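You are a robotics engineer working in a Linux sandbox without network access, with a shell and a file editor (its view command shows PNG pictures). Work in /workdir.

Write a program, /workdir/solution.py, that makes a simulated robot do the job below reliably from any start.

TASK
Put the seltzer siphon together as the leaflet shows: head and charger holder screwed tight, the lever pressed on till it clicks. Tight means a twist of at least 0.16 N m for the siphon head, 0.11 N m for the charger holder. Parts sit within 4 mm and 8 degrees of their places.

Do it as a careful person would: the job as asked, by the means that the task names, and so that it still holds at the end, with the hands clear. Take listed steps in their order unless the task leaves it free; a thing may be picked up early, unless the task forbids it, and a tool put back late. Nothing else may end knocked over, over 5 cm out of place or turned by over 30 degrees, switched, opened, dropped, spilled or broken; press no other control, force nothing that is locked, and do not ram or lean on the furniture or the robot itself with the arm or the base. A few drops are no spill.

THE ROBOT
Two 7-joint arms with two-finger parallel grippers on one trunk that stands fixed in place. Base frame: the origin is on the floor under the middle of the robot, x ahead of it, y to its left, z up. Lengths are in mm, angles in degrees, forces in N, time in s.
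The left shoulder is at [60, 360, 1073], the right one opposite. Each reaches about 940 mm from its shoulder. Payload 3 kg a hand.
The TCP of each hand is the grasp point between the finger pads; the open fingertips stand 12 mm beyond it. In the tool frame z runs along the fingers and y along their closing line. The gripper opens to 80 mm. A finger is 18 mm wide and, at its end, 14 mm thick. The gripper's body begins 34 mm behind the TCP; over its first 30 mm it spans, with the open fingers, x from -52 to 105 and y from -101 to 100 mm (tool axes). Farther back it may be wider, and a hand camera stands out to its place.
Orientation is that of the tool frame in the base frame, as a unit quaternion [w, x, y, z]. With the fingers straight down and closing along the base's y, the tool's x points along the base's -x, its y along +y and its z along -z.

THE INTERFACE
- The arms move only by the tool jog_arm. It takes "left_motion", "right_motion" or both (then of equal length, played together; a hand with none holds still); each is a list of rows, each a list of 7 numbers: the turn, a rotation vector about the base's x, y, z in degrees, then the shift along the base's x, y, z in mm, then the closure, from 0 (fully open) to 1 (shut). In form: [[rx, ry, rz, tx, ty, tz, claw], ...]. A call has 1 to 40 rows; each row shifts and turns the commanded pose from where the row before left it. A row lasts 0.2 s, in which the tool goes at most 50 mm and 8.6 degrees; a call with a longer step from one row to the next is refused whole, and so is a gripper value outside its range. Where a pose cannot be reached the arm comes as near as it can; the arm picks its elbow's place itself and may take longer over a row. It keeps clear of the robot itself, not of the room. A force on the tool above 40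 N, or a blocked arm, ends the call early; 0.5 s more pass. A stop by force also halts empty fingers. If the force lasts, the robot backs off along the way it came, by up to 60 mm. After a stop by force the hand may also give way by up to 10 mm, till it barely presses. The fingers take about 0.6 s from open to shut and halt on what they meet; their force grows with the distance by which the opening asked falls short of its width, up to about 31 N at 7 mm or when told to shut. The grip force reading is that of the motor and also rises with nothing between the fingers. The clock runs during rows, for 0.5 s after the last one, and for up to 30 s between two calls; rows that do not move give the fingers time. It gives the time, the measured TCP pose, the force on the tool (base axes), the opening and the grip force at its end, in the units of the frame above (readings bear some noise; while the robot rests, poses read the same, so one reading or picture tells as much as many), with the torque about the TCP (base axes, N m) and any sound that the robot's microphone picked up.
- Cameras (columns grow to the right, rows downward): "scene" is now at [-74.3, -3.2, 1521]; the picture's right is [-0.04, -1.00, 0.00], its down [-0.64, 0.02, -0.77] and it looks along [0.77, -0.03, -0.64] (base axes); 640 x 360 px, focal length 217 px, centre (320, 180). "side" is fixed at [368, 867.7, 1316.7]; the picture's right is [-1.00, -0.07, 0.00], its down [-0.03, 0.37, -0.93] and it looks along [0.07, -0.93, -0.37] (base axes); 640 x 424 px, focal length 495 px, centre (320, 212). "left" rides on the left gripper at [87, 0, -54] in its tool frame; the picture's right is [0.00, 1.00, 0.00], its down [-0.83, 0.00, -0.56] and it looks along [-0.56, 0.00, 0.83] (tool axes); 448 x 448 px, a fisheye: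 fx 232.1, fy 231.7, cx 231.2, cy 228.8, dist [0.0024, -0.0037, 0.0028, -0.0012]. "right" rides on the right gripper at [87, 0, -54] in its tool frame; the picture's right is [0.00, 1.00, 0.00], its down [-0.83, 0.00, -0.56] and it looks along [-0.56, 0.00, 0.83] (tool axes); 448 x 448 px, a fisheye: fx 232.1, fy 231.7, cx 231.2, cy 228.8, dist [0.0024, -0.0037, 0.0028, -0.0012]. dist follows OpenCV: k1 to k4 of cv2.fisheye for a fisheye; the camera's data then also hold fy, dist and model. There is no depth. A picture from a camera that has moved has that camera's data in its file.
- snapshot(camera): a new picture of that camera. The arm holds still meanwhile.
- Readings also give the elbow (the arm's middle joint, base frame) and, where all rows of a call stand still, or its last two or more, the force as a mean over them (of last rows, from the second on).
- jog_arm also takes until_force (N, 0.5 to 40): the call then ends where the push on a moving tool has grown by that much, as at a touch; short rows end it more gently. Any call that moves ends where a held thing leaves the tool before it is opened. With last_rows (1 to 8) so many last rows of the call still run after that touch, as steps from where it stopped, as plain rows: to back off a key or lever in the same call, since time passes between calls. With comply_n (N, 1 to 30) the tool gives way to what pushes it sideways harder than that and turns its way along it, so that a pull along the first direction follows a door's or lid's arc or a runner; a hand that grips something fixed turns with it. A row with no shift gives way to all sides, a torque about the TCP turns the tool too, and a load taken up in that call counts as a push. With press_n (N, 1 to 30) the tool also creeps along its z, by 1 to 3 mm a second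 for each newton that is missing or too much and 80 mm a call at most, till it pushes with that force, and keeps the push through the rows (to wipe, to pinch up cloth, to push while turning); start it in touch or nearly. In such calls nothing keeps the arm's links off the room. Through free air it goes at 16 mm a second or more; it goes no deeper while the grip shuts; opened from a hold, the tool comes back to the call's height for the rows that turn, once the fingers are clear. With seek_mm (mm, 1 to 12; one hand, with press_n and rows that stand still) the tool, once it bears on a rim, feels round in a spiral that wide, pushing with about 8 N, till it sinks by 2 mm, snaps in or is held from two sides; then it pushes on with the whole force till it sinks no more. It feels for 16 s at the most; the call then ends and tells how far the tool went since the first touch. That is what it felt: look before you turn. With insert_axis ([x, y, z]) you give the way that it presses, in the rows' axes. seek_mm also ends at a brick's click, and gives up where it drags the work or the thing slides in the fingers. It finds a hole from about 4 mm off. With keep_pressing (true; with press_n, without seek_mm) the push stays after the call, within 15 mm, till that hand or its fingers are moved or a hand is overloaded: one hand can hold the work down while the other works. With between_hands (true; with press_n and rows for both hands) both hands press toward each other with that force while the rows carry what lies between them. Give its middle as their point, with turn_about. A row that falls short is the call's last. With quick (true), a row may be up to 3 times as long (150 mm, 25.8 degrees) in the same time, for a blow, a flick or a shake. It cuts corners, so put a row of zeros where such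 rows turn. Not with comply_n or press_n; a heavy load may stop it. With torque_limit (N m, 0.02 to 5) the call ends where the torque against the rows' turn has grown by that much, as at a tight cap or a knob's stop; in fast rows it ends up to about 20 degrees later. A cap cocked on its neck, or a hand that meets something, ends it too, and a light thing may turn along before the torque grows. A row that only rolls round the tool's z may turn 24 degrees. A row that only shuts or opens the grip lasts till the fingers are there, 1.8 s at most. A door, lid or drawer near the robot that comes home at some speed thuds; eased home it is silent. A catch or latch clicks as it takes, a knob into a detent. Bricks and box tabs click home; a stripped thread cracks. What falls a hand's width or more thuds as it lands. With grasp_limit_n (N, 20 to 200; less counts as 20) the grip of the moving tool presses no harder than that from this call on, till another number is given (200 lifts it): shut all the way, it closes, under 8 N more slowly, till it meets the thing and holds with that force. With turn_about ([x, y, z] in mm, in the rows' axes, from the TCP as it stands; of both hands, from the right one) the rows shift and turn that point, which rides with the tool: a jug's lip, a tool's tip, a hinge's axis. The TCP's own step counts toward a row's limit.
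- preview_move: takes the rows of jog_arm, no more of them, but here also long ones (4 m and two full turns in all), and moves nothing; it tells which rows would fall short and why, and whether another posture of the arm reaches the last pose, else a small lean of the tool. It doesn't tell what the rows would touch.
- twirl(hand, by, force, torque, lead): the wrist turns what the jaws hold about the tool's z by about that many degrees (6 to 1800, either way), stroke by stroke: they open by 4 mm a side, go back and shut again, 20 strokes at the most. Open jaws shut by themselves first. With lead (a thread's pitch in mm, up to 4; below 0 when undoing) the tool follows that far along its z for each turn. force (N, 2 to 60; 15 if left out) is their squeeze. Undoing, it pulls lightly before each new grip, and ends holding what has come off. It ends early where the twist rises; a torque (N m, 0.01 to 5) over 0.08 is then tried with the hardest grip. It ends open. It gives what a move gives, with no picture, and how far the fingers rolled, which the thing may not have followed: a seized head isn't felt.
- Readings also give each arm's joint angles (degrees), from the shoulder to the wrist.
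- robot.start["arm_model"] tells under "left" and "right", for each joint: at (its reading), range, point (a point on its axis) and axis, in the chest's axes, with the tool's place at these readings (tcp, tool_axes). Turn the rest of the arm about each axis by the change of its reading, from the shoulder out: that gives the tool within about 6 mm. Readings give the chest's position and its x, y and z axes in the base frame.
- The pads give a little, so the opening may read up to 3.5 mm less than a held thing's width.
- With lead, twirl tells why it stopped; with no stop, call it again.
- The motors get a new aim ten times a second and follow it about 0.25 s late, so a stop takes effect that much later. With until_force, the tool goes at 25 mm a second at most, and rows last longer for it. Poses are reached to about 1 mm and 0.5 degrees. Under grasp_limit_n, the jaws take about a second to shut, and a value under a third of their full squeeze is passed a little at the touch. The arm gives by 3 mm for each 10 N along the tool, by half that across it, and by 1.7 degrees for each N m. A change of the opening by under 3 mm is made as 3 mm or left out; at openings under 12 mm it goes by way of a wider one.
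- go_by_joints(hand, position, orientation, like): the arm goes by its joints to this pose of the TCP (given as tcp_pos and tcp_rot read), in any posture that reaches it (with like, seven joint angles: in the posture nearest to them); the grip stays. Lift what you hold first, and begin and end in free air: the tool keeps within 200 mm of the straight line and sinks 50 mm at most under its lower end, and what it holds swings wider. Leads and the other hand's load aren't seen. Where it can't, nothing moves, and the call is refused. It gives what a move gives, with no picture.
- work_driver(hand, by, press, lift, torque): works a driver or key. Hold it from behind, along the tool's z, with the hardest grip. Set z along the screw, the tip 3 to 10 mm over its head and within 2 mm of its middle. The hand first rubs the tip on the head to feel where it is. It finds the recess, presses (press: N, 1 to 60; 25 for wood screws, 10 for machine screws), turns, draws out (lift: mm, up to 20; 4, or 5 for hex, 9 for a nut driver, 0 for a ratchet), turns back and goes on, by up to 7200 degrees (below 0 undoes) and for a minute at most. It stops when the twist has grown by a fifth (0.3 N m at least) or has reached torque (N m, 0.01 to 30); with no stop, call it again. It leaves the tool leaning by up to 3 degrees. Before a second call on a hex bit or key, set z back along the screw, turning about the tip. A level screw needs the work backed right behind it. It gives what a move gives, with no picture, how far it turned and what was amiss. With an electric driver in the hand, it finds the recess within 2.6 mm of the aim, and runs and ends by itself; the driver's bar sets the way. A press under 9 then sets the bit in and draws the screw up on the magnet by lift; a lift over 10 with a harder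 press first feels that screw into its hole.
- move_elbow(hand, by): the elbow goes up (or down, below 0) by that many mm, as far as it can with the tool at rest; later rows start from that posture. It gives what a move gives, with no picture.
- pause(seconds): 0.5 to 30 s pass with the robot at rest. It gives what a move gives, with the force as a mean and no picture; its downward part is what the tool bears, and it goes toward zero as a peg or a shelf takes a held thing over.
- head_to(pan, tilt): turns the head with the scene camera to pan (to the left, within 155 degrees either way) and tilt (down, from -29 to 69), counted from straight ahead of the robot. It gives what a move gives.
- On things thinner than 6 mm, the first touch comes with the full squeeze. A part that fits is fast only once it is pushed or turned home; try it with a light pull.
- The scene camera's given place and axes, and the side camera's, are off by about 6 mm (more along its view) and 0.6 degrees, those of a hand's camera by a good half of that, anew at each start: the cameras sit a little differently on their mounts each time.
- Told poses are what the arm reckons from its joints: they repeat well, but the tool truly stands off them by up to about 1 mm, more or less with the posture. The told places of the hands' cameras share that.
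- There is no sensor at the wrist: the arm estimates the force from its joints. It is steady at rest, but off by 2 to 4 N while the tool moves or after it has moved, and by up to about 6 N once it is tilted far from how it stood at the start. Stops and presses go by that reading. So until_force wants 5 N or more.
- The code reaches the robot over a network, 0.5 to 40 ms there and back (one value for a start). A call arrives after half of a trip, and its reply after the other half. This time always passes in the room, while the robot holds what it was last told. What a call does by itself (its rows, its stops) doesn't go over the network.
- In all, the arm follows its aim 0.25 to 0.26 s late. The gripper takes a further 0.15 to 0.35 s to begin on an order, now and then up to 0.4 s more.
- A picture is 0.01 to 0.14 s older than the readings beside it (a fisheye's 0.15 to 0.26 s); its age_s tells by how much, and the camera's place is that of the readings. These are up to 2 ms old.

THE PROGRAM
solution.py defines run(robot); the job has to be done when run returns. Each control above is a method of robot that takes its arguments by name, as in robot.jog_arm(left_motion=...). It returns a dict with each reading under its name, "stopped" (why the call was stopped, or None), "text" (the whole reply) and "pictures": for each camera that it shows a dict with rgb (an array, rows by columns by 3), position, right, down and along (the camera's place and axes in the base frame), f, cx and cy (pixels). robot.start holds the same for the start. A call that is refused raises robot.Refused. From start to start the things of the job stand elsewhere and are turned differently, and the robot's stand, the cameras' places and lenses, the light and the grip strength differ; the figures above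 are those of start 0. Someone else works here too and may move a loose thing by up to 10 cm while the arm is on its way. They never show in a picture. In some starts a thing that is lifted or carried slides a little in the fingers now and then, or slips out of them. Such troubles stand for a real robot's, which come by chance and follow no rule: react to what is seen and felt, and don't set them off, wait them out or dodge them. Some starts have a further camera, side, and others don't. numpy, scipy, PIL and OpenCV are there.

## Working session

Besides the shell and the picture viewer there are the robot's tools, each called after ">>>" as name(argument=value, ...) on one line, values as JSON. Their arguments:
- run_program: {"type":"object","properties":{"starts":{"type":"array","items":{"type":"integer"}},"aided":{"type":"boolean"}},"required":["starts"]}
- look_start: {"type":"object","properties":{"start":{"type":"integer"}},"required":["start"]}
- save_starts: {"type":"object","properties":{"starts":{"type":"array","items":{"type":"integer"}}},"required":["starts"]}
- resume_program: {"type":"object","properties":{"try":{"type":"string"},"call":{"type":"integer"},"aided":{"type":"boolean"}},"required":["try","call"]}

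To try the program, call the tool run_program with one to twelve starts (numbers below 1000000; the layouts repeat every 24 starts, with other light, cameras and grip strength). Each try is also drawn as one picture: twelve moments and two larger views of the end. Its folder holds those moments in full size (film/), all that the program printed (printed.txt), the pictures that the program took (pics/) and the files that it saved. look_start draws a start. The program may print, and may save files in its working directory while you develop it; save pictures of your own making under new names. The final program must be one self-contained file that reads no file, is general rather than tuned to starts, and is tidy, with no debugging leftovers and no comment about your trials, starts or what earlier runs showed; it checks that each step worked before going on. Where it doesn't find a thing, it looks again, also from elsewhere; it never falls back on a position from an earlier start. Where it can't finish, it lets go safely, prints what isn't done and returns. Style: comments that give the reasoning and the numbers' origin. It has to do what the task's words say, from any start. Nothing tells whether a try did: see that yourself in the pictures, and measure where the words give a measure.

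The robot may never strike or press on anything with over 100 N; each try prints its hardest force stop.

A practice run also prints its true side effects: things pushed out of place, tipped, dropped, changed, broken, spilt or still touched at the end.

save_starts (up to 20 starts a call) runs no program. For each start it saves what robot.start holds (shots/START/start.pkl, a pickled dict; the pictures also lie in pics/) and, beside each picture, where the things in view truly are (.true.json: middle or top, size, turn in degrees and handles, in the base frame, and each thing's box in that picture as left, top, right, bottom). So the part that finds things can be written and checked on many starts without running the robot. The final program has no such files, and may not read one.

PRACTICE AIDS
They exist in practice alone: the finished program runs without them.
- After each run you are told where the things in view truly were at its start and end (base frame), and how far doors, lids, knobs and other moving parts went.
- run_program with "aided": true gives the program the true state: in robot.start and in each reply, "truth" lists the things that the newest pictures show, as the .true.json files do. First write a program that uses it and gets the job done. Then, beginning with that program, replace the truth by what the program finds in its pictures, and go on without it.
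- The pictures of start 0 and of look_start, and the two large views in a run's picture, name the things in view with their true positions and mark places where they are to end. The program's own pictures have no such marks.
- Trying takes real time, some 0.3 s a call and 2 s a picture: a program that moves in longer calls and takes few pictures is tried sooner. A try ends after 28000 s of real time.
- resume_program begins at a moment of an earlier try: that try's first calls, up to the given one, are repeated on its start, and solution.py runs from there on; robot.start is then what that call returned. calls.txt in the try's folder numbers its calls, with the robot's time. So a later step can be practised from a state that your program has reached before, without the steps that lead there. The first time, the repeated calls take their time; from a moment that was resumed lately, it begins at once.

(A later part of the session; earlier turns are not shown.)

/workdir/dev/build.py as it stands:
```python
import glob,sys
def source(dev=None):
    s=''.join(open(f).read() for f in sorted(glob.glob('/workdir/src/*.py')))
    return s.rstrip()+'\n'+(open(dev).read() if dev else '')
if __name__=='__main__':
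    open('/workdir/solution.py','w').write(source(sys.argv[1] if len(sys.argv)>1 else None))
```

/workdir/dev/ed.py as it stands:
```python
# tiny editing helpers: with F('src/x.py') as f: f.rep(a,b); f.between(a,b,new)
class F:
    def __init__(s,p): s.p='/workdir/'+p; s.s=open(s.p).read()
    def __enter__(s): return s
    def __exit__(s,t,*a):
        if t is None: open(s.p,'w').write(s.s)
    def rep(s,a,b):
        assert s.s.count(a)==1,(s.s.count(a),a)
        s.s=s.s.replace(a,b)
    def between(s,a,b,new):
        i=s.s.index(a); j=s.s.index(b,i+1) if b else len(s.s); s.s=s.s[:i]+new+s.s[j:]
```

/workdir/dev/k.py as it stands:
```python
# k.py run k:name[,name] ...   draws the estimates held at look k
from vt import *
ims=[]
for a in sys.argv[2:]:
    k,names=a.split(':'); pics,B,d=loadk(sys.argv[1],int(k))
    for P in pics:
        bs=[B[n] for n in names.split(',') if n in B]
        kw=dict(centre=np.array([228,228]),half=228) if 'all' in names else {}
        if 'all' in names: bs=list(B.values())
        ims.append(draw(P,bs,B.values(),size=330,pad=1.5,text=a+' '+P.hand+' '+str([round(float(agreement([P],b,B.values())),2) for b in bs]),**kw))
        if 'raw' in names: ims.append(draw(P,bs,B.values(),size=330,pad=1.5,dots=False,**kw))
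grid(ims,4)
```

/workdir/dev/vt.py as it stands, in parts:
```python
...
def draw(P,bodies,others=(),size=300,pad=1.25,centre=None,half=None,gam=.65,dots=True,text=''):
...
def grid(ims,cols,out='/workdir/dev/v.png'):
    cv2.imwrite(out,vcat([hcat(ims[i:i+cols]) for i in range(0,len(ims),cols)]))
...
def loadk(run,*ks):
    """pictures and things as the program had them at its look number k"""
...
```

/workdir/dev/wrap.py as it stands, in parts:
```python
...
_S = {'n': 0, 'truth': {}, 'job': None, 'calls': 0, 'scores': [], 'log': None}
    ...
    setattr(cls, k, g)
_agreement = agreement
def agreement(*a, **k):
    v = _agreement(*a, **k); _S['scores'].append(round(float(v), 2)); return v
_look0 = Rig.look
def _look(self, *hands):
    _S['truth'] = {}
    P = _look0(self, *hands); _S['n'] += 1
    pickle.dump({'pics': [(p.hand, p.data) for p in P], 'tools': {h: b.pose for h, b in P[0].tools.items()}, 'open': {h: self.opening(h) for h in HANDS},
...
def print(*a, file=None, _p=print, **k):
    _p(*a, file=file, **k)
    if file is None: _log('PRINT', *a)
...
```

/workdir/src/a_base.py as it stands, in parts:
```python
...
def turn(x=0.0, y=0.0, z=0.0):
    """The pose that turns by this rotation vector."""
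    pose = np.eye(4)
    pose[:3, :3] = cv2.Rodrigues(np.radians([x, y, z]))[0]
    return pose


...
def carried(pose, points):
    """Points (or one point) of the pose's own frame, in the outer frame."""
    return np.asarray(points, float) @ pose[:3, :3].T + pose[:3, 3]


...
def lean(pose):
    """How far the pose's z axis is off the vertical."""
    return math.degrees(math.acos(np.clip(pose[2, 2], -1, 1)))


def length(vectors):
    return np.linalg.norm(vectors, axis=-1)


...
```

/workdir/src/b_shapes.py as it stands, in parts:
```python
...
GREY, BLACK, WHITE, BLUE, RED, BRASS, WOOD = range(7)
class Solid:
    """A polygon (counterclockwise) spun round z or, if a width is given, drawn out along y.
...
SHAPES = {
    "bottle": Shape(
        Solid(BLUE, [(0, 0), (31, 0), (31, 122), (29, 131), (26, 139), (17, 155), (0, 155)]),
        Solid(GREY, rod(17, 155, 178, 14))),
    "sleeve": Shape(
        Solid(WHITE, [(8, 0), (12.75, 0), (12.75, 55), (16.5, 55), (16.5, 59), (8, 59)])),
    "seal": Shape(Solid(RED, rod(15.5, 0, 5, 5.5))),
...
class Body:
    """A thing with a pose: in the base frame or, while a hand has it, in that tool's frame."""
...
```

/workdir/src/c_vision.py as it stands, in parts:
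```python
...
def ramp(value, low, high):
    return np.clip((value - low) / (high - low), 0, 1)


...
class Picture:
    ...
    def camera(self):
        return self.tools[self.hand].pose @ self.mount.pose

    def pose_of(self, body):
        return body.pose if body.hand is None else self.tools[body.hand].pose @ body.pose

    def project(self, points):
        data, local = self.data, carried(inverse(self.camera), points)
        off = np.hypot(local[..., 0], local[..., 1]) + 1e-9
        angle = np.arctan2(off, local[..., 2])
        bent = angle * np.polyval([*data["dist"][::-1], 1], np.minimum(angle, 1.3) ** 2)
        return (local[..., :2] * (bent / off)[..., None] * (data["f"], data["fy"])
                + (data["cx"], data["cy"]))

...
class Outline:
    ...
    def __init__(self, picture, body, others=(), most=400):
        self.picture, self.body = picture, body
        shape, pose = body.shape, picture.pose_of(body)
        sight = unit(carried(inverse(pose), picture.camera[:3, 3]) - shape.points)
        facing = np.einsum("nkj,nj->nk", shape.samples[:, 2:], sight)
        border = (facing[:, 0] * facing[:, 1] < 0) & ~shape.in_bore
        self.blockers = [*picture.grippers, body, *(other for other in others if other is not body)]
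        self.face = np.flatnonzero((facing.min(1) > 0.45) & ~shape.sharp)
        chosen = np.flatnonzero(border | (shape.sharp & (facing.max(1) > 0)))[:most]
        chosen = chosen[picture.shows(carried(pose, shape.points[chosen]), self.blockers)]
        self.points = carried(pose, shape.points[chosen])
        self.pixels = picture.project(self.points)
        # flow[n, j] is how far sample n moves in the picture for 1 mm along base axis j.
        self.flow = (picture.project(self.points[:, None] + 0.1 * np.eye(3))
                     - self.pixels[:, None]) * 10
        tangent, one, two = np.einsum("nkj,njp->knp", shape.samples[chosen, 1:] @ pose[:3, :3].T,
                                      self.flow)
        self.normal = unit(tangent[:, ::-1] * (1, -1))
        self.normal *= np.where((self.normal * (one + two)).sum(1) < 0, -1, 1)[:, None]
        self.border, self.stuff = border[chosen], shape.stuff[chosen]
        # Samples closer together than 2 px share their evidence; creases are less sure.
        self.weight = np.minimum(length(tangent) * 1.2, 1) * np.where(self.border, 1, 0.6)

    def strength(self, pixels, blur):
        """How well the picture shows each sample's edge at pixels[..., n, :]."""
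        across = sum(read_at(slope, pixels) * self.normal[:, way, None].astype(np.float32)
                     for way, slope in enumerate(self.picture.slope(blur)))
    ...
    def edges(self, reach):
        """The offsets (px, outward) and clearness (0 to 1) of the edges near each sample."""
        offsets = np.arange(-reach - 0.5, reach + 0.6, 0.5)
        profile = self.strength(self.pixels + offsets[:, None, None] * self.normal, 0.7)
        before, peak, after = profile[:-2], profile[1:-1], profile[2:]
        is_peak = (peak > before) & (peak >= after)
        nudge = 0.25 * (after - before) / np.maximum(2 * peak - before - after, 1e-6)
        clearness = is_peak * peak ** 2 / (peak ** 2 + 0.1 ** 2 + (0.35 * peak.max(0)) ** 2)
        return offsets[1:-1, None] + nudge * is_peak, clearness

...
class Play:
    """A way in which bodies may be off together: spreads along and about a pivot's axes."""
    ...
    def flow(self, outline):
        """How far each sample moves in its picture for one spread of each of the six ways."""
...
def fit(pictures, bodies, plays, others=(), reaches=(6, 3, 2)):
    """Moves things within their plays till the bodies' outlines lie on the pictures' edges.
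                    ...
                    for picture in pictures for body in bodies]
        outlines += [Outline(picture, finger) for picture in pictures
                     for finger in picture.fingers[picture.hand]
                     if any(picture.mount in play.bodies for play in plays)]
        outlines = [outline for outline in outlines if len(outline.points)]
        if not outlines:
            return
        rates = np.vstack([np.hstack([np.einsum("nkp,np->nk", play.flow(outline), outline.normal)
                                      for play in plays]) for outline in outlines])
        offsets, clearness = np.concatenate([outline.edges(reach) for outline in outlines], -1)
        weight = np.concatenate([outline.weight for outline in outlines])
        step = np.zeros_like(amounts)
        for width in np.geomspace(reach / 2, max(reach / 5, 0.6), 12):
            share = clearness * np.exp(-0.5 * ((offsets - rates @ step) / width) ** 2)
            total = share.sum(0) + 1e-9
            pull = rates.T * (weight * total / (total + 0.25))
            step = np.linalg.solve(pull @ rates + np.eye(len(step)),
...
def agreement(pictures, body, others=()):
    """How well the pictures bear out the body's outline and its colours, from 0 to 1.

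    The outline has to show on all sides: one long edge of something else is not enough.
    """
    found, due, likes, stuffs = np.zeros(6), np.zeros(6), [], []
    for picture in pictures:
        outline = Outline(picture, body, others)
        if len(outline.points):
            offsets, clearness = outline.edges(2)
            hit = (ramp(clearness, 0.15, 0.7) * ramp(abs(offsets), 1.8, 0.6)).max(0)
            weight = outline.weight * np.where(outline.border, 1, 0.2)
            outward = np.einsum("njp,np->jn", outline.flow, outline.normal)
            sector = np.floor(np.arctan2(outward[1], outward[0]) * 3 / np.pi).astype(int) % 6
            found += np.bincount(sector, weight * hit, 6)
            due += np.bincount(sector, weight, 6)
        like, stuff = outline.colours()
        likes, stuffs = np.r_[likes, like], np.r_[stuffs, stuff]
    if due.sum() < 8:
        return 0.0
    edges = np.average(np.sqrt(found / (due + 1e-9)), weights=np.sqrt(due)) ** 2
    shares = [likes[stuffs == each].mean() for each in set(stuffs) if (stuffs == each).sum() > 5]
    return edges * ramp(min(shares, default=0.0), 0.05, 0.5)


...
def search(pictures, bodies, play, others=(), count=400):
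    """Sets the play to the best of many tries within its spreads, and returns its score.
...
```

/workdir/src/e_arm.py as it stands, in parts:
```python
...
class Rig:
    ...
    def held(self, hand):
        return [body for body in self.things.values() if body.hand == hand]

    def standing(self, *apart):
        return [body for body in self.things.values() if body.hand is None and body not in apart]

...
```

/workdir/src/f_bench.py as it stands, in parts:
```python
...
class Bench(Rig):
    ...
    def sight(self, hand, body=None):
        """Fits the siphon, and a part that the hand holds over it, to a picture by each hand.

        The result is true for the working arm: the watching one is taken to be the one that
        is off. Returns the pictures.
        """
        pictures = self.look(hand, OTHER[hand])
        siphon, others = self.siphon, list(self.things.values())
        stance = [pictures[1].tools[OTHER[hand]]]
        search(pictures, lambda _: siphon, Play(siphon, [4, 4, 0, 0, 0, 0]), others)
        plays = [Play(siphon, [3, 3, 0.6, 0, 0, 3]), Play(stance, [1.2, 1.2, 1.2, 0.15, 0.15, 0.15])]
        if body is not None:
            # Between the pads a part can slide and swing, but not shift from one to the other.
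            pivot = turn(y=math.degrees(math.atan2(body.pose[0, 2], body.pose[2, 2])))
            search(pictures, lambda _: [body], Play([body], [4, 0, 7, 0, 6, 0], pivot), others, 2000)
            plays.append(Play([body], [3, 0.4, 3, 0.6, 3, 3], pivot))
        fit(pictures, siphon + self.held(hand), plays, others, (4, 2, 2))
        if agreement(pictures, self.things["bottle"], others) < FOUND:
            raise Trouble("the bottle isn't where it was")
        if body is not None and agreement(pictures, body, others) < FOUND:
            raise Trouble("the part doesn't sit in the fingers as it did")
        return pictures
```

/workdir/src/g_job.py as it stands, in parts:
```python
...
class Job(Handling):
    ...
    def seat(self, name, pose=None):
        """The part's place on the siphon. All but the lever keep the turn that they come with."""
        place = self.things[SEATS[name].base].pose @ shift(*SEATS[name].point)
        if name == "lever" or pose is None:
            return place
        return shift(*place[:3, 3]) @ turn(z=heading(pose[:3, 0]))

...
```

View /workdir/dev/v.png

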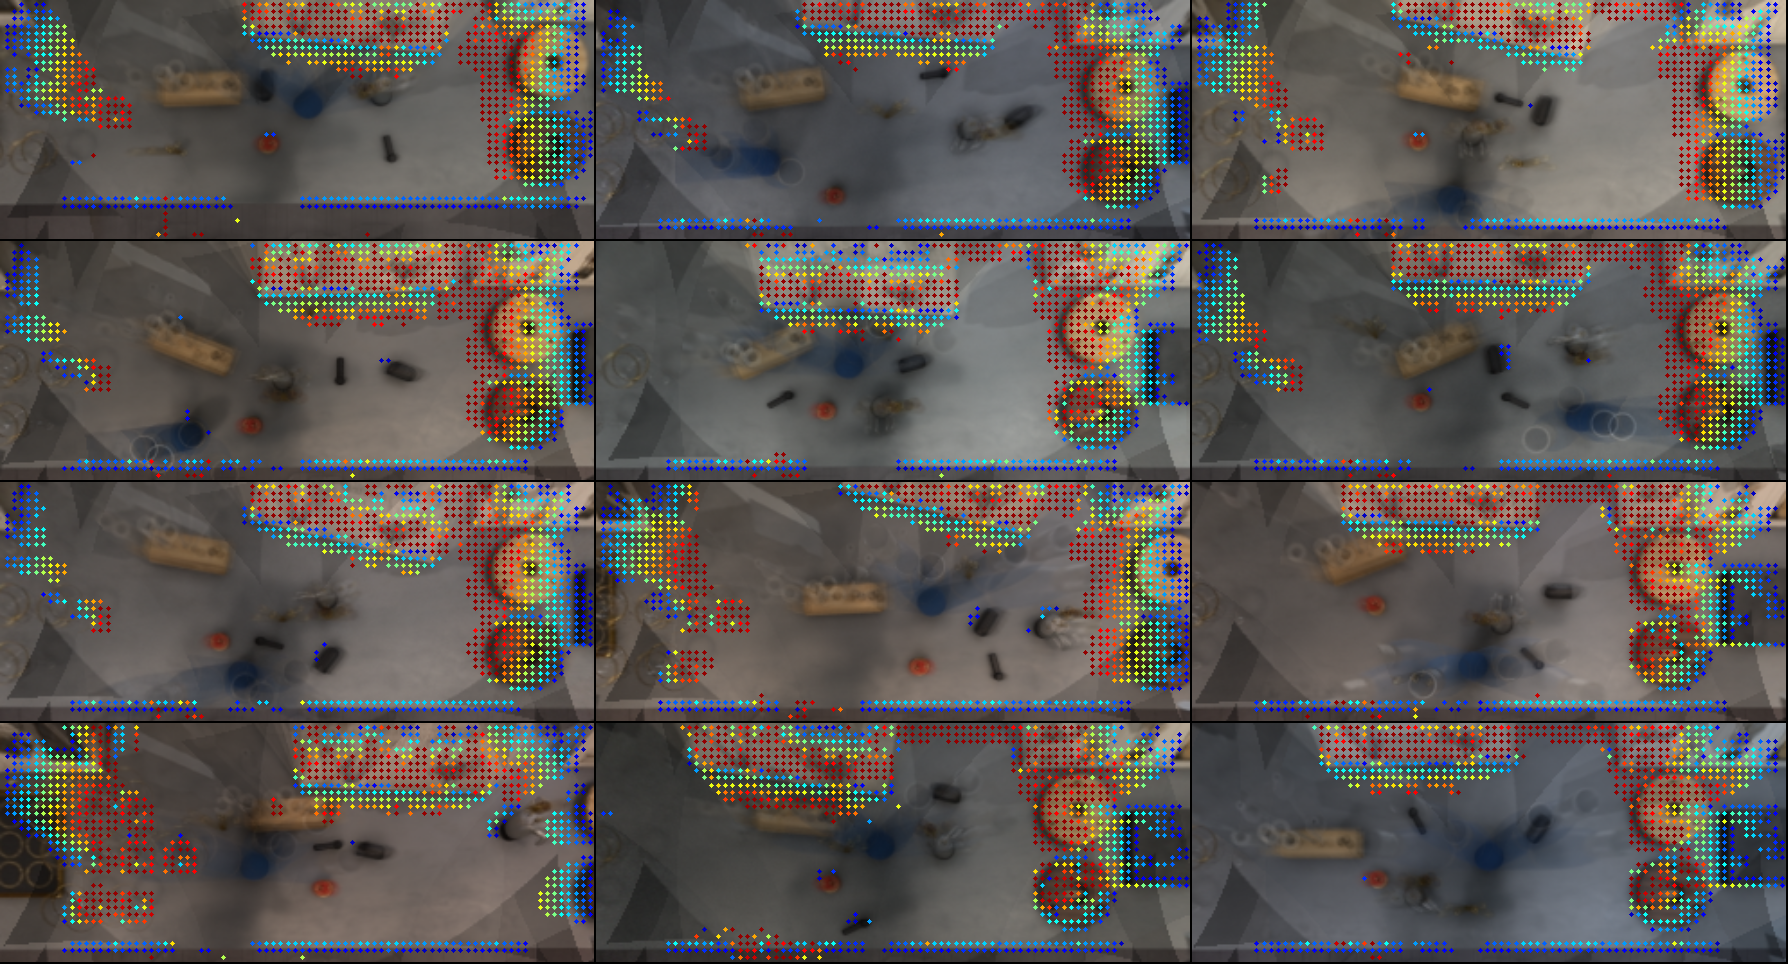

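```bash
cd /workdir/dev; python3 k.py 024 9:sleeve,raw 10:sleeve,raw 10:all 20:sleeve,raw 14:all
```

```text
(no output)
```

View /workdir/dev/v.png

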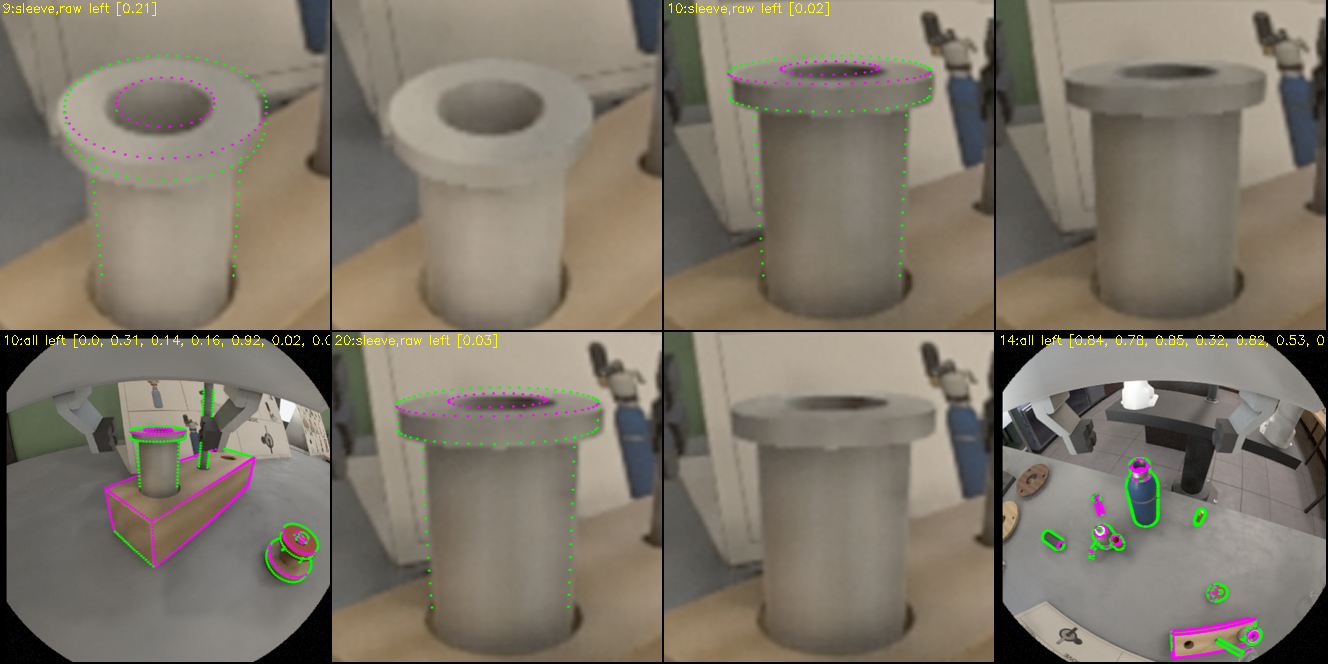

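```bash
cd /workdir/dev && python3 - <<'EOF'
from ed import F
with F('src/b_shapes.py') as f:
    f.rep("Solid(WHITE, [(8, 0), (12.75","Solid(GREY, [(8, 0), (12.75")
with F('src/c_vision.py') as f:
    f.rep('''            offsets, clearness = outline.edges(2)
            hit = (ramp(clearness, 0.15, 0.7) * ramp(abs(offsets), 1.8, 0.6)).max(0)''','''            # An edge may be off by a pixel or, from close by, by most of a millimetre.
            scale = max(0.8 * length(outline.flow[0]).max(), 1)
            offsets, clearness = outline.edges(math.ceil(2 * scale))
            hit = (ramp(clearness, 0.15, 0.7) * ramp(abs(offsets) / scale, 1.8, 0.6)).max(0)''')
with F('dev/wrap.py') as f:
    f.rep('''    v = _agreement(*a, **k); _S['scores'].append(round(float(v), 2)); return v''','''    v = _agreement(*a, **k); _S['scores'].append(round(float(v), 2))
    if _LENIENT and a[0] and {sys._getframe(1).f_code.co_name, sys._getframe(2).f_code.co_name} & {'confirm', 'sight', 'inspect'}:
        t = _S['truth'].get(next(k for k in SHAPES if SHAPES[k] is a[1].shape))
        if t and length(carried(a[0][0].pose_of(a[1]), a[1].shape.middle) - t['centre']) < 7: return 1.0
    return v''')
    f.rep("_agreement = agreement\n","_agreement = agreement; _LENIENT = True\n")
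EOF
cd ..; python3 dev/build.py dev/wrap.py
```

```text
(no output)
```

>>> run_program(starts=[12], aided=true)

```text
start 12: the program ran to its end; ended at 219 s after 145 calls; force stops 0; side effects: ss sleeve is still touched; picture: runs/025_start12/film.png
truly, at the start (base frame, mm): siphon body middle [633.0, -67.0, 819.0], turned 149.0 degrees; neck sleeve middle [844.0, 221.0, 779.0], turned -69.0 degrees; red seal middle [765.0, 150.0, 752.0], turned -111.0 degrees; riser tube middle [864.0, 170.0, 825.0], turned -69.0 degrees; soda charger middle [612.0, 60.0, 762.0], turned 4.0 degrees; siphon head middle [747.0, -119.0, 762.0], turned -6.0 degrees; siphon lever middle [649.0, -197.0, 738.0], turned -134.0 degrees; charger holder middle [794.0, -255.0, 746.0], turned 88.0 degrees; drying peg middle [765.0, 150.0, 743.0], turned -111.0 degrees; gold-rimmed coupe middle [735.0, 455.0, 774.0], turned -90.0 degrees; dark shelf ring middle [660.0, -500.0, 747.0], turned -90.0 degrees
truly, at the end (base frame, mm): siphon body middle [633.0, -67.0, 819.0], turned 149.0 degrees; neck sleeve middle [633.0, -65.0, 941.0], turned -87.0 degrees; red seal middle [765.0, 150.0, 752.0], turned -111.0 degrees; riser tube middle [864.0, 170.0, 825.0], turned -69.0 degrees; soda charger middle [612.0, 60.0, 762.0], turned 4.0 degrees; siphon head middle [747.0, -119.0, 762.0], turned -6.0 degrees; siphon lever middle [649.0, -197.0, 738.0], turned -134.0 degrees; charger holder middle [794.0, -255.0, 746.0], turned 88.0 degrees; drying peg middle [765.0, 150.0, 743.0], turned -111.0 degrees; dark shelf ring middle [660.0, -500.0, 747.0], turned -90.0 degrees; shelf rest middle [660.0, -500.0, 736.0], turned -90.0 degrees; drying block middle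 [864.0, 170.0, 750.0], turned -69.0 degrees; leaflet middle [1044.0, 4.0, 863.0], turned -92.0 degrees
sleeve: the sleeve stuck 54 mm above its seat
sleeve: the sleeve can't be lined up
sleeve: the sleeve stuck 51 mm above its seat
sleeve: the sleeve can't be lined up
not done: [('put', 'sleeve'), ('put', 'seal'), ('put', 'tube'), ('put', 'head'), ('screw', 'head'), ('put', 'lever'), ('put', 'charger'), ('put', 'holder'), ('screw', 'holder')]
```

```bash
cd /workdir; cut -c1-200 runs/025_start12/log.txt | head -120
```

```text
c24 t44 survey k8 missing [] edge 538.0 strangers 16601 bottle err[-1.9  0.1  0. ]; rack@[864.7 168.9 730. ]; seal err[-0.3 -0.7  0.5]; peg@[763.8 148.8 730. ]; tube err[ 1.2 -1.2  0. ]; sleeve err[ 1
c26 t63  confirm k9 l sleeve err[0.6 0.2 0.5] [0.84]
c29 t66  confirm k10 l sleeve err[0.1 0.7 0.5] [0.8]
c31 t68 take sleeve left cost 1.6 at [842.9 222.7 809.5 -24.   -0.1 -24.1] op 31.3 34.5
c37 t77  sight k11 bottle err[ 1.1 -0.7 -1.1] | sleeve err[ 1.6 -1.  -0.7] lean 0.7/1 slid [ 2.7  1.7 -0.  -0.2 -0.8  0.7] [0.79, 0.85]
c41 t80  sight k12 bottle err[ 1.2 -0.6  0.6] | sleeve err[ 2.1 -1.3  1.2] lean 8.3/0 slid [-0.2 -1.5  1.3 -6.3  5.3 -0.4] [0.8, 0.66]
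c44 t82  sight k13 bottle err[ 1.9 -0.2  1.2] | sleeve err[ 1.6 -1.2  0.9] lean 1.2/8 slid [-0.3 -1.8  1.8 -5.9  4.2  1. ] [0.79, 0.68]
c46 t83    ! l stopped in row 5 (left hand): the force on the tool changed by as much as was asked; the commanded pose now li  F [-1.2, 0.5, 2.0] 
c46 t85  sank [np.float64(53.7)] at [628.9 -63.7 965.5 -37.9   1.2 -31.1] op 31.3
c46 t85 PRINT sleeve: the sleeve stuck 54 mm above its seat
c59 t110 survey k17 missing [] edge 534.0 strangers 16604 bottle err[-1.7  0.   1.2]; rack@[864.  168.7 730. ]; seal err[-0.9 -1.1  0.5]; peg@[764.  148.3 730. ]; tube err[ 0.  -2.9  0. ]; sleeve err[
c64 t120  sight k18 bottle err[ 1.5 -0.4 -0.9] | sleeve err[ 0.7 -0.8  1.3] lean 1.5/7 slid [-0.2 -1.3  2.2 -4.8  3.3  1.5] [0.78, 0.71]
c68 t123  sight k19 bottle err[ 1.4 -0.2  0.9] | sleeve err[ 2.  -1.8  0.3] lean 2.5/6 slid [ 0.4 -1.1  1.2 -6.7  5.1  0.2] [0.81, 0.78]
c71 t124  sight k20 bottle err[ 1.3 -0.6  1.2] | sleeve err[ 1.3 -0.9  1.6] lean 1.6/8 slid [ 0.1 -1.4  1.8 -5.6  3.7  1.5] [0.81, 0.7]
c74 t126  sight k21 bottle err[0.8 0.2 1.4] | sleeve err[ 0.3 -0.1  2. ] lean 2.5/7 slid [ 0.5 -1.2  2.4 -4.2  2.   1.5] [0.8, 0.75]
c77 t127  sight k22 bottle err[0.9 0.6 1.8] | sleeve err[ 0.6 -0.3  2.5] lean 1.1/5 slid [ 1.  -0.7  2.5 -3.6  1.2  1.7] [0.8, 0.73]
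c78 t128 PRINT sleeve: the sleeve can't be lined up
c92 t156 survey k26 missing [] edge 534.0 strangers 16418 bottle err[-1.5 -0.2  1.8]; rack@[864.1 169.  730. ]; seal err[-0.8 -0.7  0.5]; peg@[764.1 148.6 730. ]; tube err[-0.1 -3.6  0. ]; sleeve err[
c97 t165  sight k27 bottle err[ 1.4 -0.8 -0.7] | sleeve err[ 3.8 -3.6 -0. ] lean 4.9/4 slid [ 1.7 -0.   0.9 -6.8  4.9 -0.9] [0.81, 0.73]
c101 t169  sight k28 bottle err[ 1.3 -0.5  1. ] | sleeve err[ 1.2 -0.7  0.9] lean 1.8/9 slid [ 0.2 -1.4  1.8 -5.6  3.5  0.2] [0.79, 0.69]
c104 t170  sight k29 bottle err[0.7 0.2 1.2] | sleeve err[ 2.5 -2.2  0.3] lean 1.8/7 slid [ 1.1 -0.7  1.  -7.1  4.7  0.6] [0.81, 0.74]
c107 t171  sight k30 bottle err[ 0.9 -0.8  1.2] | sleeve err[ 1.7 -0.7  1.9] lean 2.3/9 slid [ 0.4 -1.   1.9 -5.3  3.1  0.8] [0.78, 0.72]
c110 t172  sight k31 bottle err[ 1.7 -1.3  1.5] | sleeve err[ 2.4 -1.3  1. ] lean 2.0/6 slid [ 0.4 -1.4  1.3 -7.   4.4  1.7] [0.81, 0.73]
c112 t173    ! l stopped in row 5 (left hand): the force on the tool changed by as much as was asked; the commanded pose now li  F [-1.1, -0.8, 2.8] 
c112 t175  sank [np.float64(51.4)] at [627.7 -62.6 963.8 -44.6   2.  -31.8] op 31.3
c112 t175 PRINT sleeve: the sleeve stuck 51 mm above its seat
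c126 t202 survey k35 missing [] edge 534.0 strangers 16382 bottle err[-1.8 -0.2  1.5]; rack@[863.8 168.5 730. ]; seal err[-0.9 -1.4  0.5]; peg@[764. 148. 730.]; tube err[-0.6 -4.3  0. ]; sleeve err[2.
c131 t210  sight k36 bottle err[ 1.4 -0.3 -0.9] | sleeve err[ 1.1 -0.7  1.2] lean 2.5/9 slid [ 0.4 -1.1  1.9 -5.2  3.   1.3] [0.79, 0.66]
c135 t214  sight k37 bottle err[ 1.  -0.2  1.3] | sleeve err[ 0.9 -0.9  2.7] lean 4.4/6 slid [ 1.9  0.6  3.2 -2.   0.4  1. ] [0.77, 0.81]
c138 t215  sight k38 bottle err[ 0.4 -0.7  2.2] | sleeve err[ 1.5 -1.   1.9] lean 3.8/2 slid [ 0.4 -1.2  2.  -4.7  2.6  2.4] [0.81, 0.73]
c141 t216  sight k39 bottle err[ 0.8 -0.7  1.2] | sleeve err[-2.9  2.3  0.3] lean 6.5/6 slid [-5.9 -7.3  1.3 -9.1  7.6  0.3] [0.81, 0.66]
c144 t218  sight k40 bottle err[2.  1.  1.3] | sleeve err[ 1.7 -1.3  0.9] lean 4.5/12 slid [ 0.2 -0.7  1.5 -5.5  4.4  1.3] [0.81, 0.7]
c145 t219 PRINT sleeve: the sleeve can't be lined up
c145 t219 PRINT not done: [('put', 'sleeve'), ('put', 'seal'), ('put', 'tube'), ('put', 'head'), ('screw', 'head'), ('put', 'lever'), ('put', 'charger'), ('put', 'holder'), ('screw', 'holder')]
c145 t219 end; real 221 cpu 26
```

```bash
cd /workdir/dev; python3 k.py 025 12:sleeve,raw 13:sleeve,raw 12:all 12:bottle
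```

```text
(no output)
```

View /workdir/dev/v.png

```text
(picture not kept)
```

```bash
cd /workdir/dev && python3 - <<'EOF'
from ed import F
with F('src/c_vision.py') as f:
    f.rep('''        self.weight = np.minimum(length(tangent) * 1.2, 1) * np.where(self.border, 1, 0.6)
''','''        self.weight = np.minimum(length(tangent) * 1.2, 1) * np.where(self.border, 1, 0.6)
        # An edge may be off by a pixel or, from close by, by most of a millimetre.
        away = length(self.points - picture.camera[:3, 3])
        self.doubt = np.maximum(0.8 * picture.data["f"] / away, 1)
''')
    f.between('''            # An edge may be off by a pixel or, from close by, by most of a millimetre.
            scale''','''            weight = outline.weight * np.where(outline.border, 1, 0.2)''','''            offsets, clearness = outline.edges(2)
            hit = (ramp(clearness, 0.15, 0.7) * ramp(abs(offsets), 1.8, 0.6)).max(0)
''')
    f.rep('''offsets (px, outward) and''','''offsets (outward, in doubts) and''')
    f.rep('''        profile = self.strength(self.pixels + offsets[:, None, None] * self.normal, 0.7)''','''        profile = self.strength(self.pixels + np.outer(offsets, self.doubt)[..., None] * self.normal, 0.7)''')
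    f.rep('''                                      for play in plays]) for outline in outlines])''','''                                      for play in plays]) / outline.doubt[:, None]
                           for outline in outlines])''')
with F('src/f_bench.py') as f:
    f.between('''        search(pictures, lambda _: siphon, Play''','''        if agreement(pictures, self.things["bottle"]''','''        search(pictures, lambda _: siphon, Play(siphon, [4, 4, 0, 0, 0, 0]), others)
        fit(pictures, siphon, [Play(siphon, [3, 3, 0.3, 0, 0, 3]),
                               Play(stance, [1.5, 1.5, 1.5, 0.2, 0.2, 0.2])], others, (4, 2, 2))
        if body is not None:
            self.follow_slide(pictures, body)
''')
    f.s+='''
    def follow_slide(self, pictures, body):
        """Between the pads a part can slide and swing, but not shift from one to the other."""
        others, results = self.standing(), []
        pivot = turn(y=math.degrees(math.atan2(body.pose[0, 2], body.pose[2, 2])))
        for slack in (0, 1):
            trial = Body(body.shape, body.pose, body.hand)
            search(pictures, lambda _, trial=trial: [trial],
                   Play([trial], slack * np.array([5, 0, 8, 0, 8, 0]), pivot), others, 2000)
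            fit(pictures, [trial], [Play([trial], [2, 0.3, 2, 0.3, 1.5, 2], pivot)], others, (4, 2, 2))
            results.append((agreement(pictures, trial, others) - 0.06 * slack, trial.pose))
        body.pose = max(results, key=lambda each: each[0])[1]
'''
EOF
cat > replay.py <<'EOF'
# replays sight() offline:  replay.py run k ...
from vt import *
class Off(Job):
    def __init__(s,run,k):
        s.pics,s.things,s.d=loadk(run,k); s.built=s.d['built']; s.mounts={p.hand:p.mount for p in s.pics}
    def look(s,*h): return s.pics
    def pose(s,h): return s.pics[0].tools[h].pose
if __name__=='__main__':
  ims=[]
  for k in sys.argv[2:]:
    J=Off(sys.argv[1],int(k)); h=J.pics[0].hand; b=(J.held(h) or [None])[0]
    try: J.sight(h,b)
    except Trouble as e: print(e)
    if b:
        n=next(n for n in J.things if J.things[n] is b); T=J.pose(h)@b.pose
        print(k,n,'lean %.1f'%lean(T),J.d['truth'].get(n,{}).get('tilt'),(T-J.seat(n))[:3,3],[round(float(agreement([P],b,J.things.values())),2) for P in J.pics])
    for P in J.pics:
        c=P.project(carried(P.pose_of(b),(0,0,10))) if b else P.project(J.things['bottle'].pose[:3,3]+[0,0,200])
        ims.append(draw(P,list(J.things.values()),size=330,centre=c,half=45*232/length(P.camera[:3,3]-J.things['bottle'].pose[:3,3]-[0,0,200]),text=k))
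  grid(ims,4)
EOF
python3 replay.py 025 11 12 13 18 27 39; cd ..; python3 dev/build.py dev/wrap.py
```

```text
11 sleeve lean 0.4 1 [-0.37 -1.12 80.02] [0.79, 0.78]
12 sleeve lean 0.2 0 [-0.18  0.08 59.25] [0.8, 0.46]
13 sleeve lean 7.8 8 [ 3.53 -1.48 58.98] [0.88, 0.82]
18 sleeve lean 0.3 7 [-2.21  1.67 80.68] [0.86, 0.53]
27 sleeve lean 0.5 4 [-1.88  1.5  79.9 ] [0.7, 0.63]
39 sleeve lean 1.8 6 [ 0.63 -0.93 56.93] [0.85, 0.52]
```

>>> run_program(starts=[12,1], aided=true)

```text
start 12: the program ran to its end; ended at 2674 s after 2610 calls; force stops 0; side effects: none; picture: runs/026_start12/film.png
truly, at the start (base frame, mm): siphon body middle [633.0, -67.0, 819.0], turned 149.0 degrees; neck sleeve middle [844.0, 221.0, 779.0], turned -69.0 degrees; red seal middle [765.0, 150.0, 752.0], turned -111.0 degrees; riser tube middle [864.0, 170.0, 825.0], turned -69.0 degrees; soda charger middle [612.0, 60.0, 762.0], turned 4.0 degrees; siphon head middle [747.0, -119.0, 762.0], turned -6.0 degrees; siphon lever middle [649.0, -197.0, 738.0], turned -134.0 degrees; charger holder middle [794.0, -255.0, 746.0], turned 88.0 degrees; drying peg middle [765.0, 150.0, 743.0], turned -111.0 degrees; gold-rimmed coupe middle [735.0, 455.0, 774.0], turned -90.0 degrees; dark shelf ring middle [660.0, -500.0, 747.0], turned -90.0 degrees
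truly, at the end (base frame, mm): siphon body middle [638.0, -72.0, 819.0], turned 153.0 degrees; neck sleeve middle [637.0, -72.0, 882.0], turned 177.0 degrees; red seal middle [637.0, -73.0, 914.0], turned 101.0 degrees; riser tube middle [637.0, -73.0, 846.0], turned -100.0 degrees; soda charger middle [677.0, -78.0, 950.0], turned 171.0 degrees; siphon head middle [648.0, -93.0, 928.0], turned -99.0 degrees; siphon lever middle [641.0, -51.0, 959.0], turned -98.0 degrees; charger holder middle [677.0, -78.0, 962.0], turned 17.0 degrees; gold-rimmed coupe middle [635.0, 550.0, 774.0], turned -90.0 degrees; dark shelf ring middle [660.0, -500.0, 747.0], turned -90.0 degrees; gold-rimmed coupe middle [735.0, 455.0, 774.0], turned -90.0 degrees; shelf rest middle [660.0, -500.0, 736.0], turned -90.0 degrees; gold-rimmed coupe middle [735.0, 550.0, 774.0], turned -90.0 degrees; gold-rimmed coupe middle [635.0, 645.0, 774.0], turned -90.0 degrees
seal: the seal doesn't sit in its place
seal: the seal doesn't sit in its place
lever: the lever can't be lined up
charger: the charger doesn't sit in its place
charger: the charger doesn't sit in its place
holder: the holder stuck 11 mm above its seat
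holder: the holder doesn't sit in its place
holder: the holder doesn't sit in its place
holder: no free way for the left hand
The siphon is put together.

start 1: the program ran to its end; ended at 788 s after 435 calls; force stops 0; side effects: none; picture: runs/026_start1/film.png
truly, at the start (base frame, mm): siphon body middle [680.0, 179.0, 819.0], turned -62.0 degrees; neck sleeve middle [824.0, 193.0, 779.0], turned -81.0 degrees; red seal middle [607.0, 28.0, 752.0], turned -105.0 degrees; riser tube middle [832.0, 139.0, 825.0], turned -81.0 degrees; soda charger middle [782.0, -88.0, 762.0], turned -5.0 degrees; siphon head middle [728.0, -274.0, 762.0], turned 157.0 degrees; siphon lever middle [875.0, -193.0, 738.0], turned -82.0 degrees; charger holder middle [777.0, -379.0, 746.0], turned -56.0 degrees; gold-rimmed coupe middle [635.0, 450.0, 774.0], turned -90.0 degrees; gold-rimmed coupe middle [735.0, 355.0, 774.0], turned -90.0 degrees; gold-rimmed coupe middle [735.0, 450.0, 774.0], turned -90.0 degrees; gold-rimmed coupe middle [635.0, 545.0, 774.0], turned -90.0 degrees; drying peg middle [607.0, 28.0, 743.0], turned -105.0 degrees; gold-rimmed coupe middle [735.0, 545.0, 774.0], turned -90.0 degrees
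truly, at the end (base frame, mm): siphon body middle [598.0, 142.0, 819.0], turned -19.0 degrees; neck sleeve middle [597.0, 143.0, 882.0], turned -79.0 degrees; red seal middle [599.0, 143.0, 914.0], turned 121.0 degrees; riser tube middle [598.0, 143.0, 846.0], turned 19.0 degrees; soda charger middle [559.0, 151.0, 950.0], turned 74.0 degrees; siphon head middle [588.0, 164.0, 928.0], turned 78.0 degrees; siphon lever middle [593.0, 122.0, 959.0], turned 77.0 degrees; charger holder middle [559.0, 151.0, 962.0], turned 158.0 degrees; gold-rimmed coupe middle [635.0, 450.0, 774.0], turned -90.0 degrees; gold-rimmed coupe middle [635.0, 545.0, 774.0], turned -90.0 degrees; gold-rimmed coupe middle [735.0, 355.0, 774.0], turned -90.0 degrees; gold-rimmed coupe middle [735.0, 450.0, 774.0], turned -90.0 degrees; gold-rimmed coupe middle [735.0, 545.0, 774.0], turned -90.0 degrees; dark shelf ring middle [660.0, -600.0, 747.0], turned -90.0 degrees; shelf rest middle [660.0, -600.0, 736.0], turned -90.0 degrees
tube: the tube doesn't sit in its place
The siphon is put together.
```

```bash
cd /workdir; for s in 12 1; do cut -c1-190 runs/026_start$s/log.txt | awk '{print} /PRINT/{n++; if(n==1) exit}'; done
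```

```text
c24 t45 survey k8 missing [] edge 538.0 strangers 16476 bottle err[-1.8 -0.   0. ]; rack@[864.8 169.2 730. ]; seal err[-0.3 -0.4  0.5]; peg@[765.4 150.8 730. ]; tube err[ 1.  -0.9  0. ]; sle
c26 t63  confirm k9 l sleeve err[0.7 0.7 0.5] [0.91]
c29 t66  confirm k10 l sleeve err[0.3 0.6 0.5] [0.79]
c31 t69 take sleeve left cost 1.6 at [843.4 222.5 809.4 -23.7   0.  -24.2] op 31.3 33.8
c37 t77  sight k11 bottle err[ 0.8 -0.6 -0.5] | sleeve err[ 1.4 -0.9 -0.4] lean 0.6/1 slid [ 2.1  0.9  0.1 -0.1 -0.7 -0.8] [0.84, 0.84, 0.82, 0.84]
c41 t80  sight k12 bottle err[ 1.3 -0.9 -0.2] | sleeve err[ 2.2 -1.5 -0.5] lean 0.8/1 slid [ 2.3  0.9 -0.3 -0.9 -0.3 -0.5] [0.77, 0.62, 0.81, 0.77]
c43 t81    ! l stopped in row 28 (left hand): the force on the tool changed by as much as was asked; the commanded pose now l  F [0.6, 0.0, 1.5] 
c43 t87  sank [np.float64(10.3)] at [631.5 -65.3 923.1 -38.9   0.8 -24.1] op 31.3
c47 t90  sight k13 bottle err[ 1.1 -0.7  0. ] |  [0.81]
c47 t90  inspect sleeve err[ 2.3 -1.3 -1.4] lean 1.2/0 off [ 0.8 -1.9 -1.9] [0.81, 0.8]
c51 t99  confirm k14 l seal err[-1.3  0.5  0.5] [0.86]
c54 t103  confirm k15 l seal err[-1.4 -0.   0.5] [0.93]
c56 t106 take seal left cost 0.0 at [763.4 150.3 760.   10.6   0.1   0.3] op 31.9 34.3
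c62 t114  sight k16 bottle err[ 0.6 -0.6  0.3] | seal err[-1.2  1.8  1. ] lean 0.9/1 slid [-0.6 -0.1  1.6  0.  -0.7  0. ] [0.84, 0.75, 0.88, 0.84]
c66 t117  sight k17 bottle err[ 0.5 -0.7  0.6] | seal err[-0.8  1.   0.5] slid [-0.1 -0.1  1.3 -0.  -1.2 -0. ] [0.84, 0.82, 0.85, 0.84]
c68 t118    ! l stopped in row 6 (left hand): the force on the tool changed by as much as was asked; the commanded pose now li  F [2.4, 1.9, 2.3] 
c68 t120  sank [np.float64(2.7)] at [633.9 -68.5 924.5 -44.7   0.1   1.2] op 31.9
c72 t123  sight k18 bottle err[ 1.4 -0.8  0.6] |  [0.88]
c72 t123  inspect seal err[ 0.5 -0.5 -1. ] lean 1.3/0 off [ 2.1 -1.7 -2. ] [0.88, 0.85]
c72 t123 PRINT seal: the seal doesn't sit in its place
c24 t45 survey k8 missing [] edge 538.0 strangers 19139 bottle err[-0.2  0.8  0. ]; rack@[832.5 138.9 730. ]; seal err[-0.5  0.8  0.5]; peg@[606.5  28.2 730. ]; tube err[ 0.7 -0.4  0. ]; sle
c26 t64  confirm k9 l bottle err[-0.3  0.   0. ] [0.74]
c29 t67  confirm k10 l bottle err[-0.3 -0.5  0. ] [0.63]
c31 t69 take bottle left cost 19.3 at [679.6 178.4 900.5 -89.2   0.1   0.1] op 35.0 34.9
c34 t72    ! l stopped in row 11 (left hand): the force on the tool changed by as much as was asked; the commanded pose now l  F [0.0, 0.0, -5.3] 
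c34 t75  sank [] at [598.2 140.  900.3 -44.    0.   -0.1] op 35.0
c37 t78  confirm k11 l bottle err[-0.6  0.5 -0. ] [0.77]
c40 t84  confirm k12 l sleeve err[-0.1  0.9  0.5] [0.82]
c43 t87  confirm k13 l sleeve err[0.1 0.2 0.5] [0.78]
c45 t90 take sleeve left cost 1.7 at [823.4 193.9 809.6 -36.5  -0.  -24.3] op 31.3 35.0
c51 t99  sight k14 bottle err[ 0.4  0.4 -0.3] | sleeve err[ 0.6 -0.1 -0.2] lean 0.9/0 slid [ 0.2  0.  -0.7  0.5 -0.5  0. ] [0.73, 0.73, 0.82, 0.73]
c55 t102  sight k15 bottle err[ 0.7  0.  -0.1] | sleeve err[ 1.5 -0.5 -0.6] slid [-0.2 -0.4 -0.7  0.3 -0.4  0. ] [0.76, 0.68, 0.78, 0.76]
c57 t102    ! l stopped in row 28 (left hand): the force on the tool changed by as much as was asked; the commanded pose now l  F [-2.0, -0.2, -1.5] 
c57 t109  sank [np.float64(10.0)] at [597.2 140.5 923.3 -29.   -0.1 -24.8] op 31.3
c61 t112  sight k16 bottle err[0.4 0.2 0.2] |  [0.77]
c61 t112  inspect sleeve err[ 2.4 -1.5 -1.6] lean 1.3/0 off [ 1.7 -0.9 -2.3] [0.77, 0.72]
c65 t122  confirm k17 r seal err[0.1 0.2 0.5] [0.87]
c68 t126  confirm k18 r seal err[ 0.1 -0.4  0.5] [0.96]
c70 t128 take seal right cost 0.0 at [607.4  27.5 760.5  97.3   0.3  -0.2] op 31.6 35.1
c76 t138  sight k19 bottle err[0.5 0.8 0.5] | seal err[ 0.9  0.1 -0.6] lean 0.9/1 slid [ 0.   0.7 -0.9  0.8 -0.   0. ] [0.88, 0.86, 0.84, 0.88]
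c80 t141  sight k20 bottle err[0.8 0.7 1. ] | seal err[ 0.4 -0.3 -1.1] lean 0.3/1 slid [ 0.   0.4 -0.7  0.9 -0.   0.1] [0.87, 0.87, 0.83, 0.87]
c82 t142    ! r stopped in row 8 (right hand): the force on the tool changed by as much as was asked; the commanded pose now l  F [0.7, -0.3, 0.4] 
c82 t144  sank [np.float64(-0.3)] at [598.6 141.  924.   39.8  -0.2   1.1] op 31.6
c86 t147  sight k21 bottle err[0.5 0.6 1.1] |  [0.9]
c86 t147  inspect seal err[ 0.5  0.1 -0.8] lean 1.1/0 off [ 1.3  0.5 -2.4] [0.9, 0.87]
c90 t160  confirm k22 l tube err[0.2 0.7 0. ] [0.63]
c93 t164  confirm k23 l tube err[0. 1. 0.] [0.81]
c95 t166 take tube left cost 0.3 at [ 831.1  141.   913.9 -201.4   -0.4   11.7] op 11.2 34.9
c101 t178  sight k24 bottle err[-0.5  0.2  1.2] | tube err[ 0.3 -0.1 -0.6] lean 0.9/1 slid [-2.3 -1.  -0.1 -0.2  0.5 -0.6] [0.77, 0.76, 0.84, 0.77]
c105 t181  sight k25 bottle err[-0.3  0.2  1.2] | tube err[-0.7 -0.2  0.3] slid [-2.2 -1.2  0.6 -0.2  0.4 -0.8] [0.79, 0.78, 0.83, 0.79]
c108 t182  sight k26 bottle err[-0.4  0.2  1.3] | tube err[-0.7 -0.2  0.5] slid [-2.2 -1.3  0.7 -0.3  0.4 -1.2] [0.78, 0.78, 0.83, 0.78]
c111 t183  sight k27 bottle err[-0.3  0.3  1.3] | tube err[ 0.1  0.6 -0.7] lean 0.4/1 slid [-2.1 -1.4  0.6 -0.3  0.4 -1. ] [0.81, 0.81, 0.83, 0.81]
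c113 t184    ! l stopped in row 38 (left hand): the force on the tool changed by as much as was asked; the commanded pose now l  F [0.5, 1.2, -0.1] 
c113 t193  sank [np.float64(-2.4)] at [601.  138.8 934.  -24.1   0.   11.4] op 11.2
c117 t196  sight k28 bottle err[-0.   0.3  1.5] |  [0.89]
c117 t196  inspect tube err[ 1.5  0.9 -2.6] lean 1.0/0 off [ 2.7  1.4 -4. ] [0.89, 0.69]
c117 t196 PRINT tube: the tube doesn't sit in its place
```

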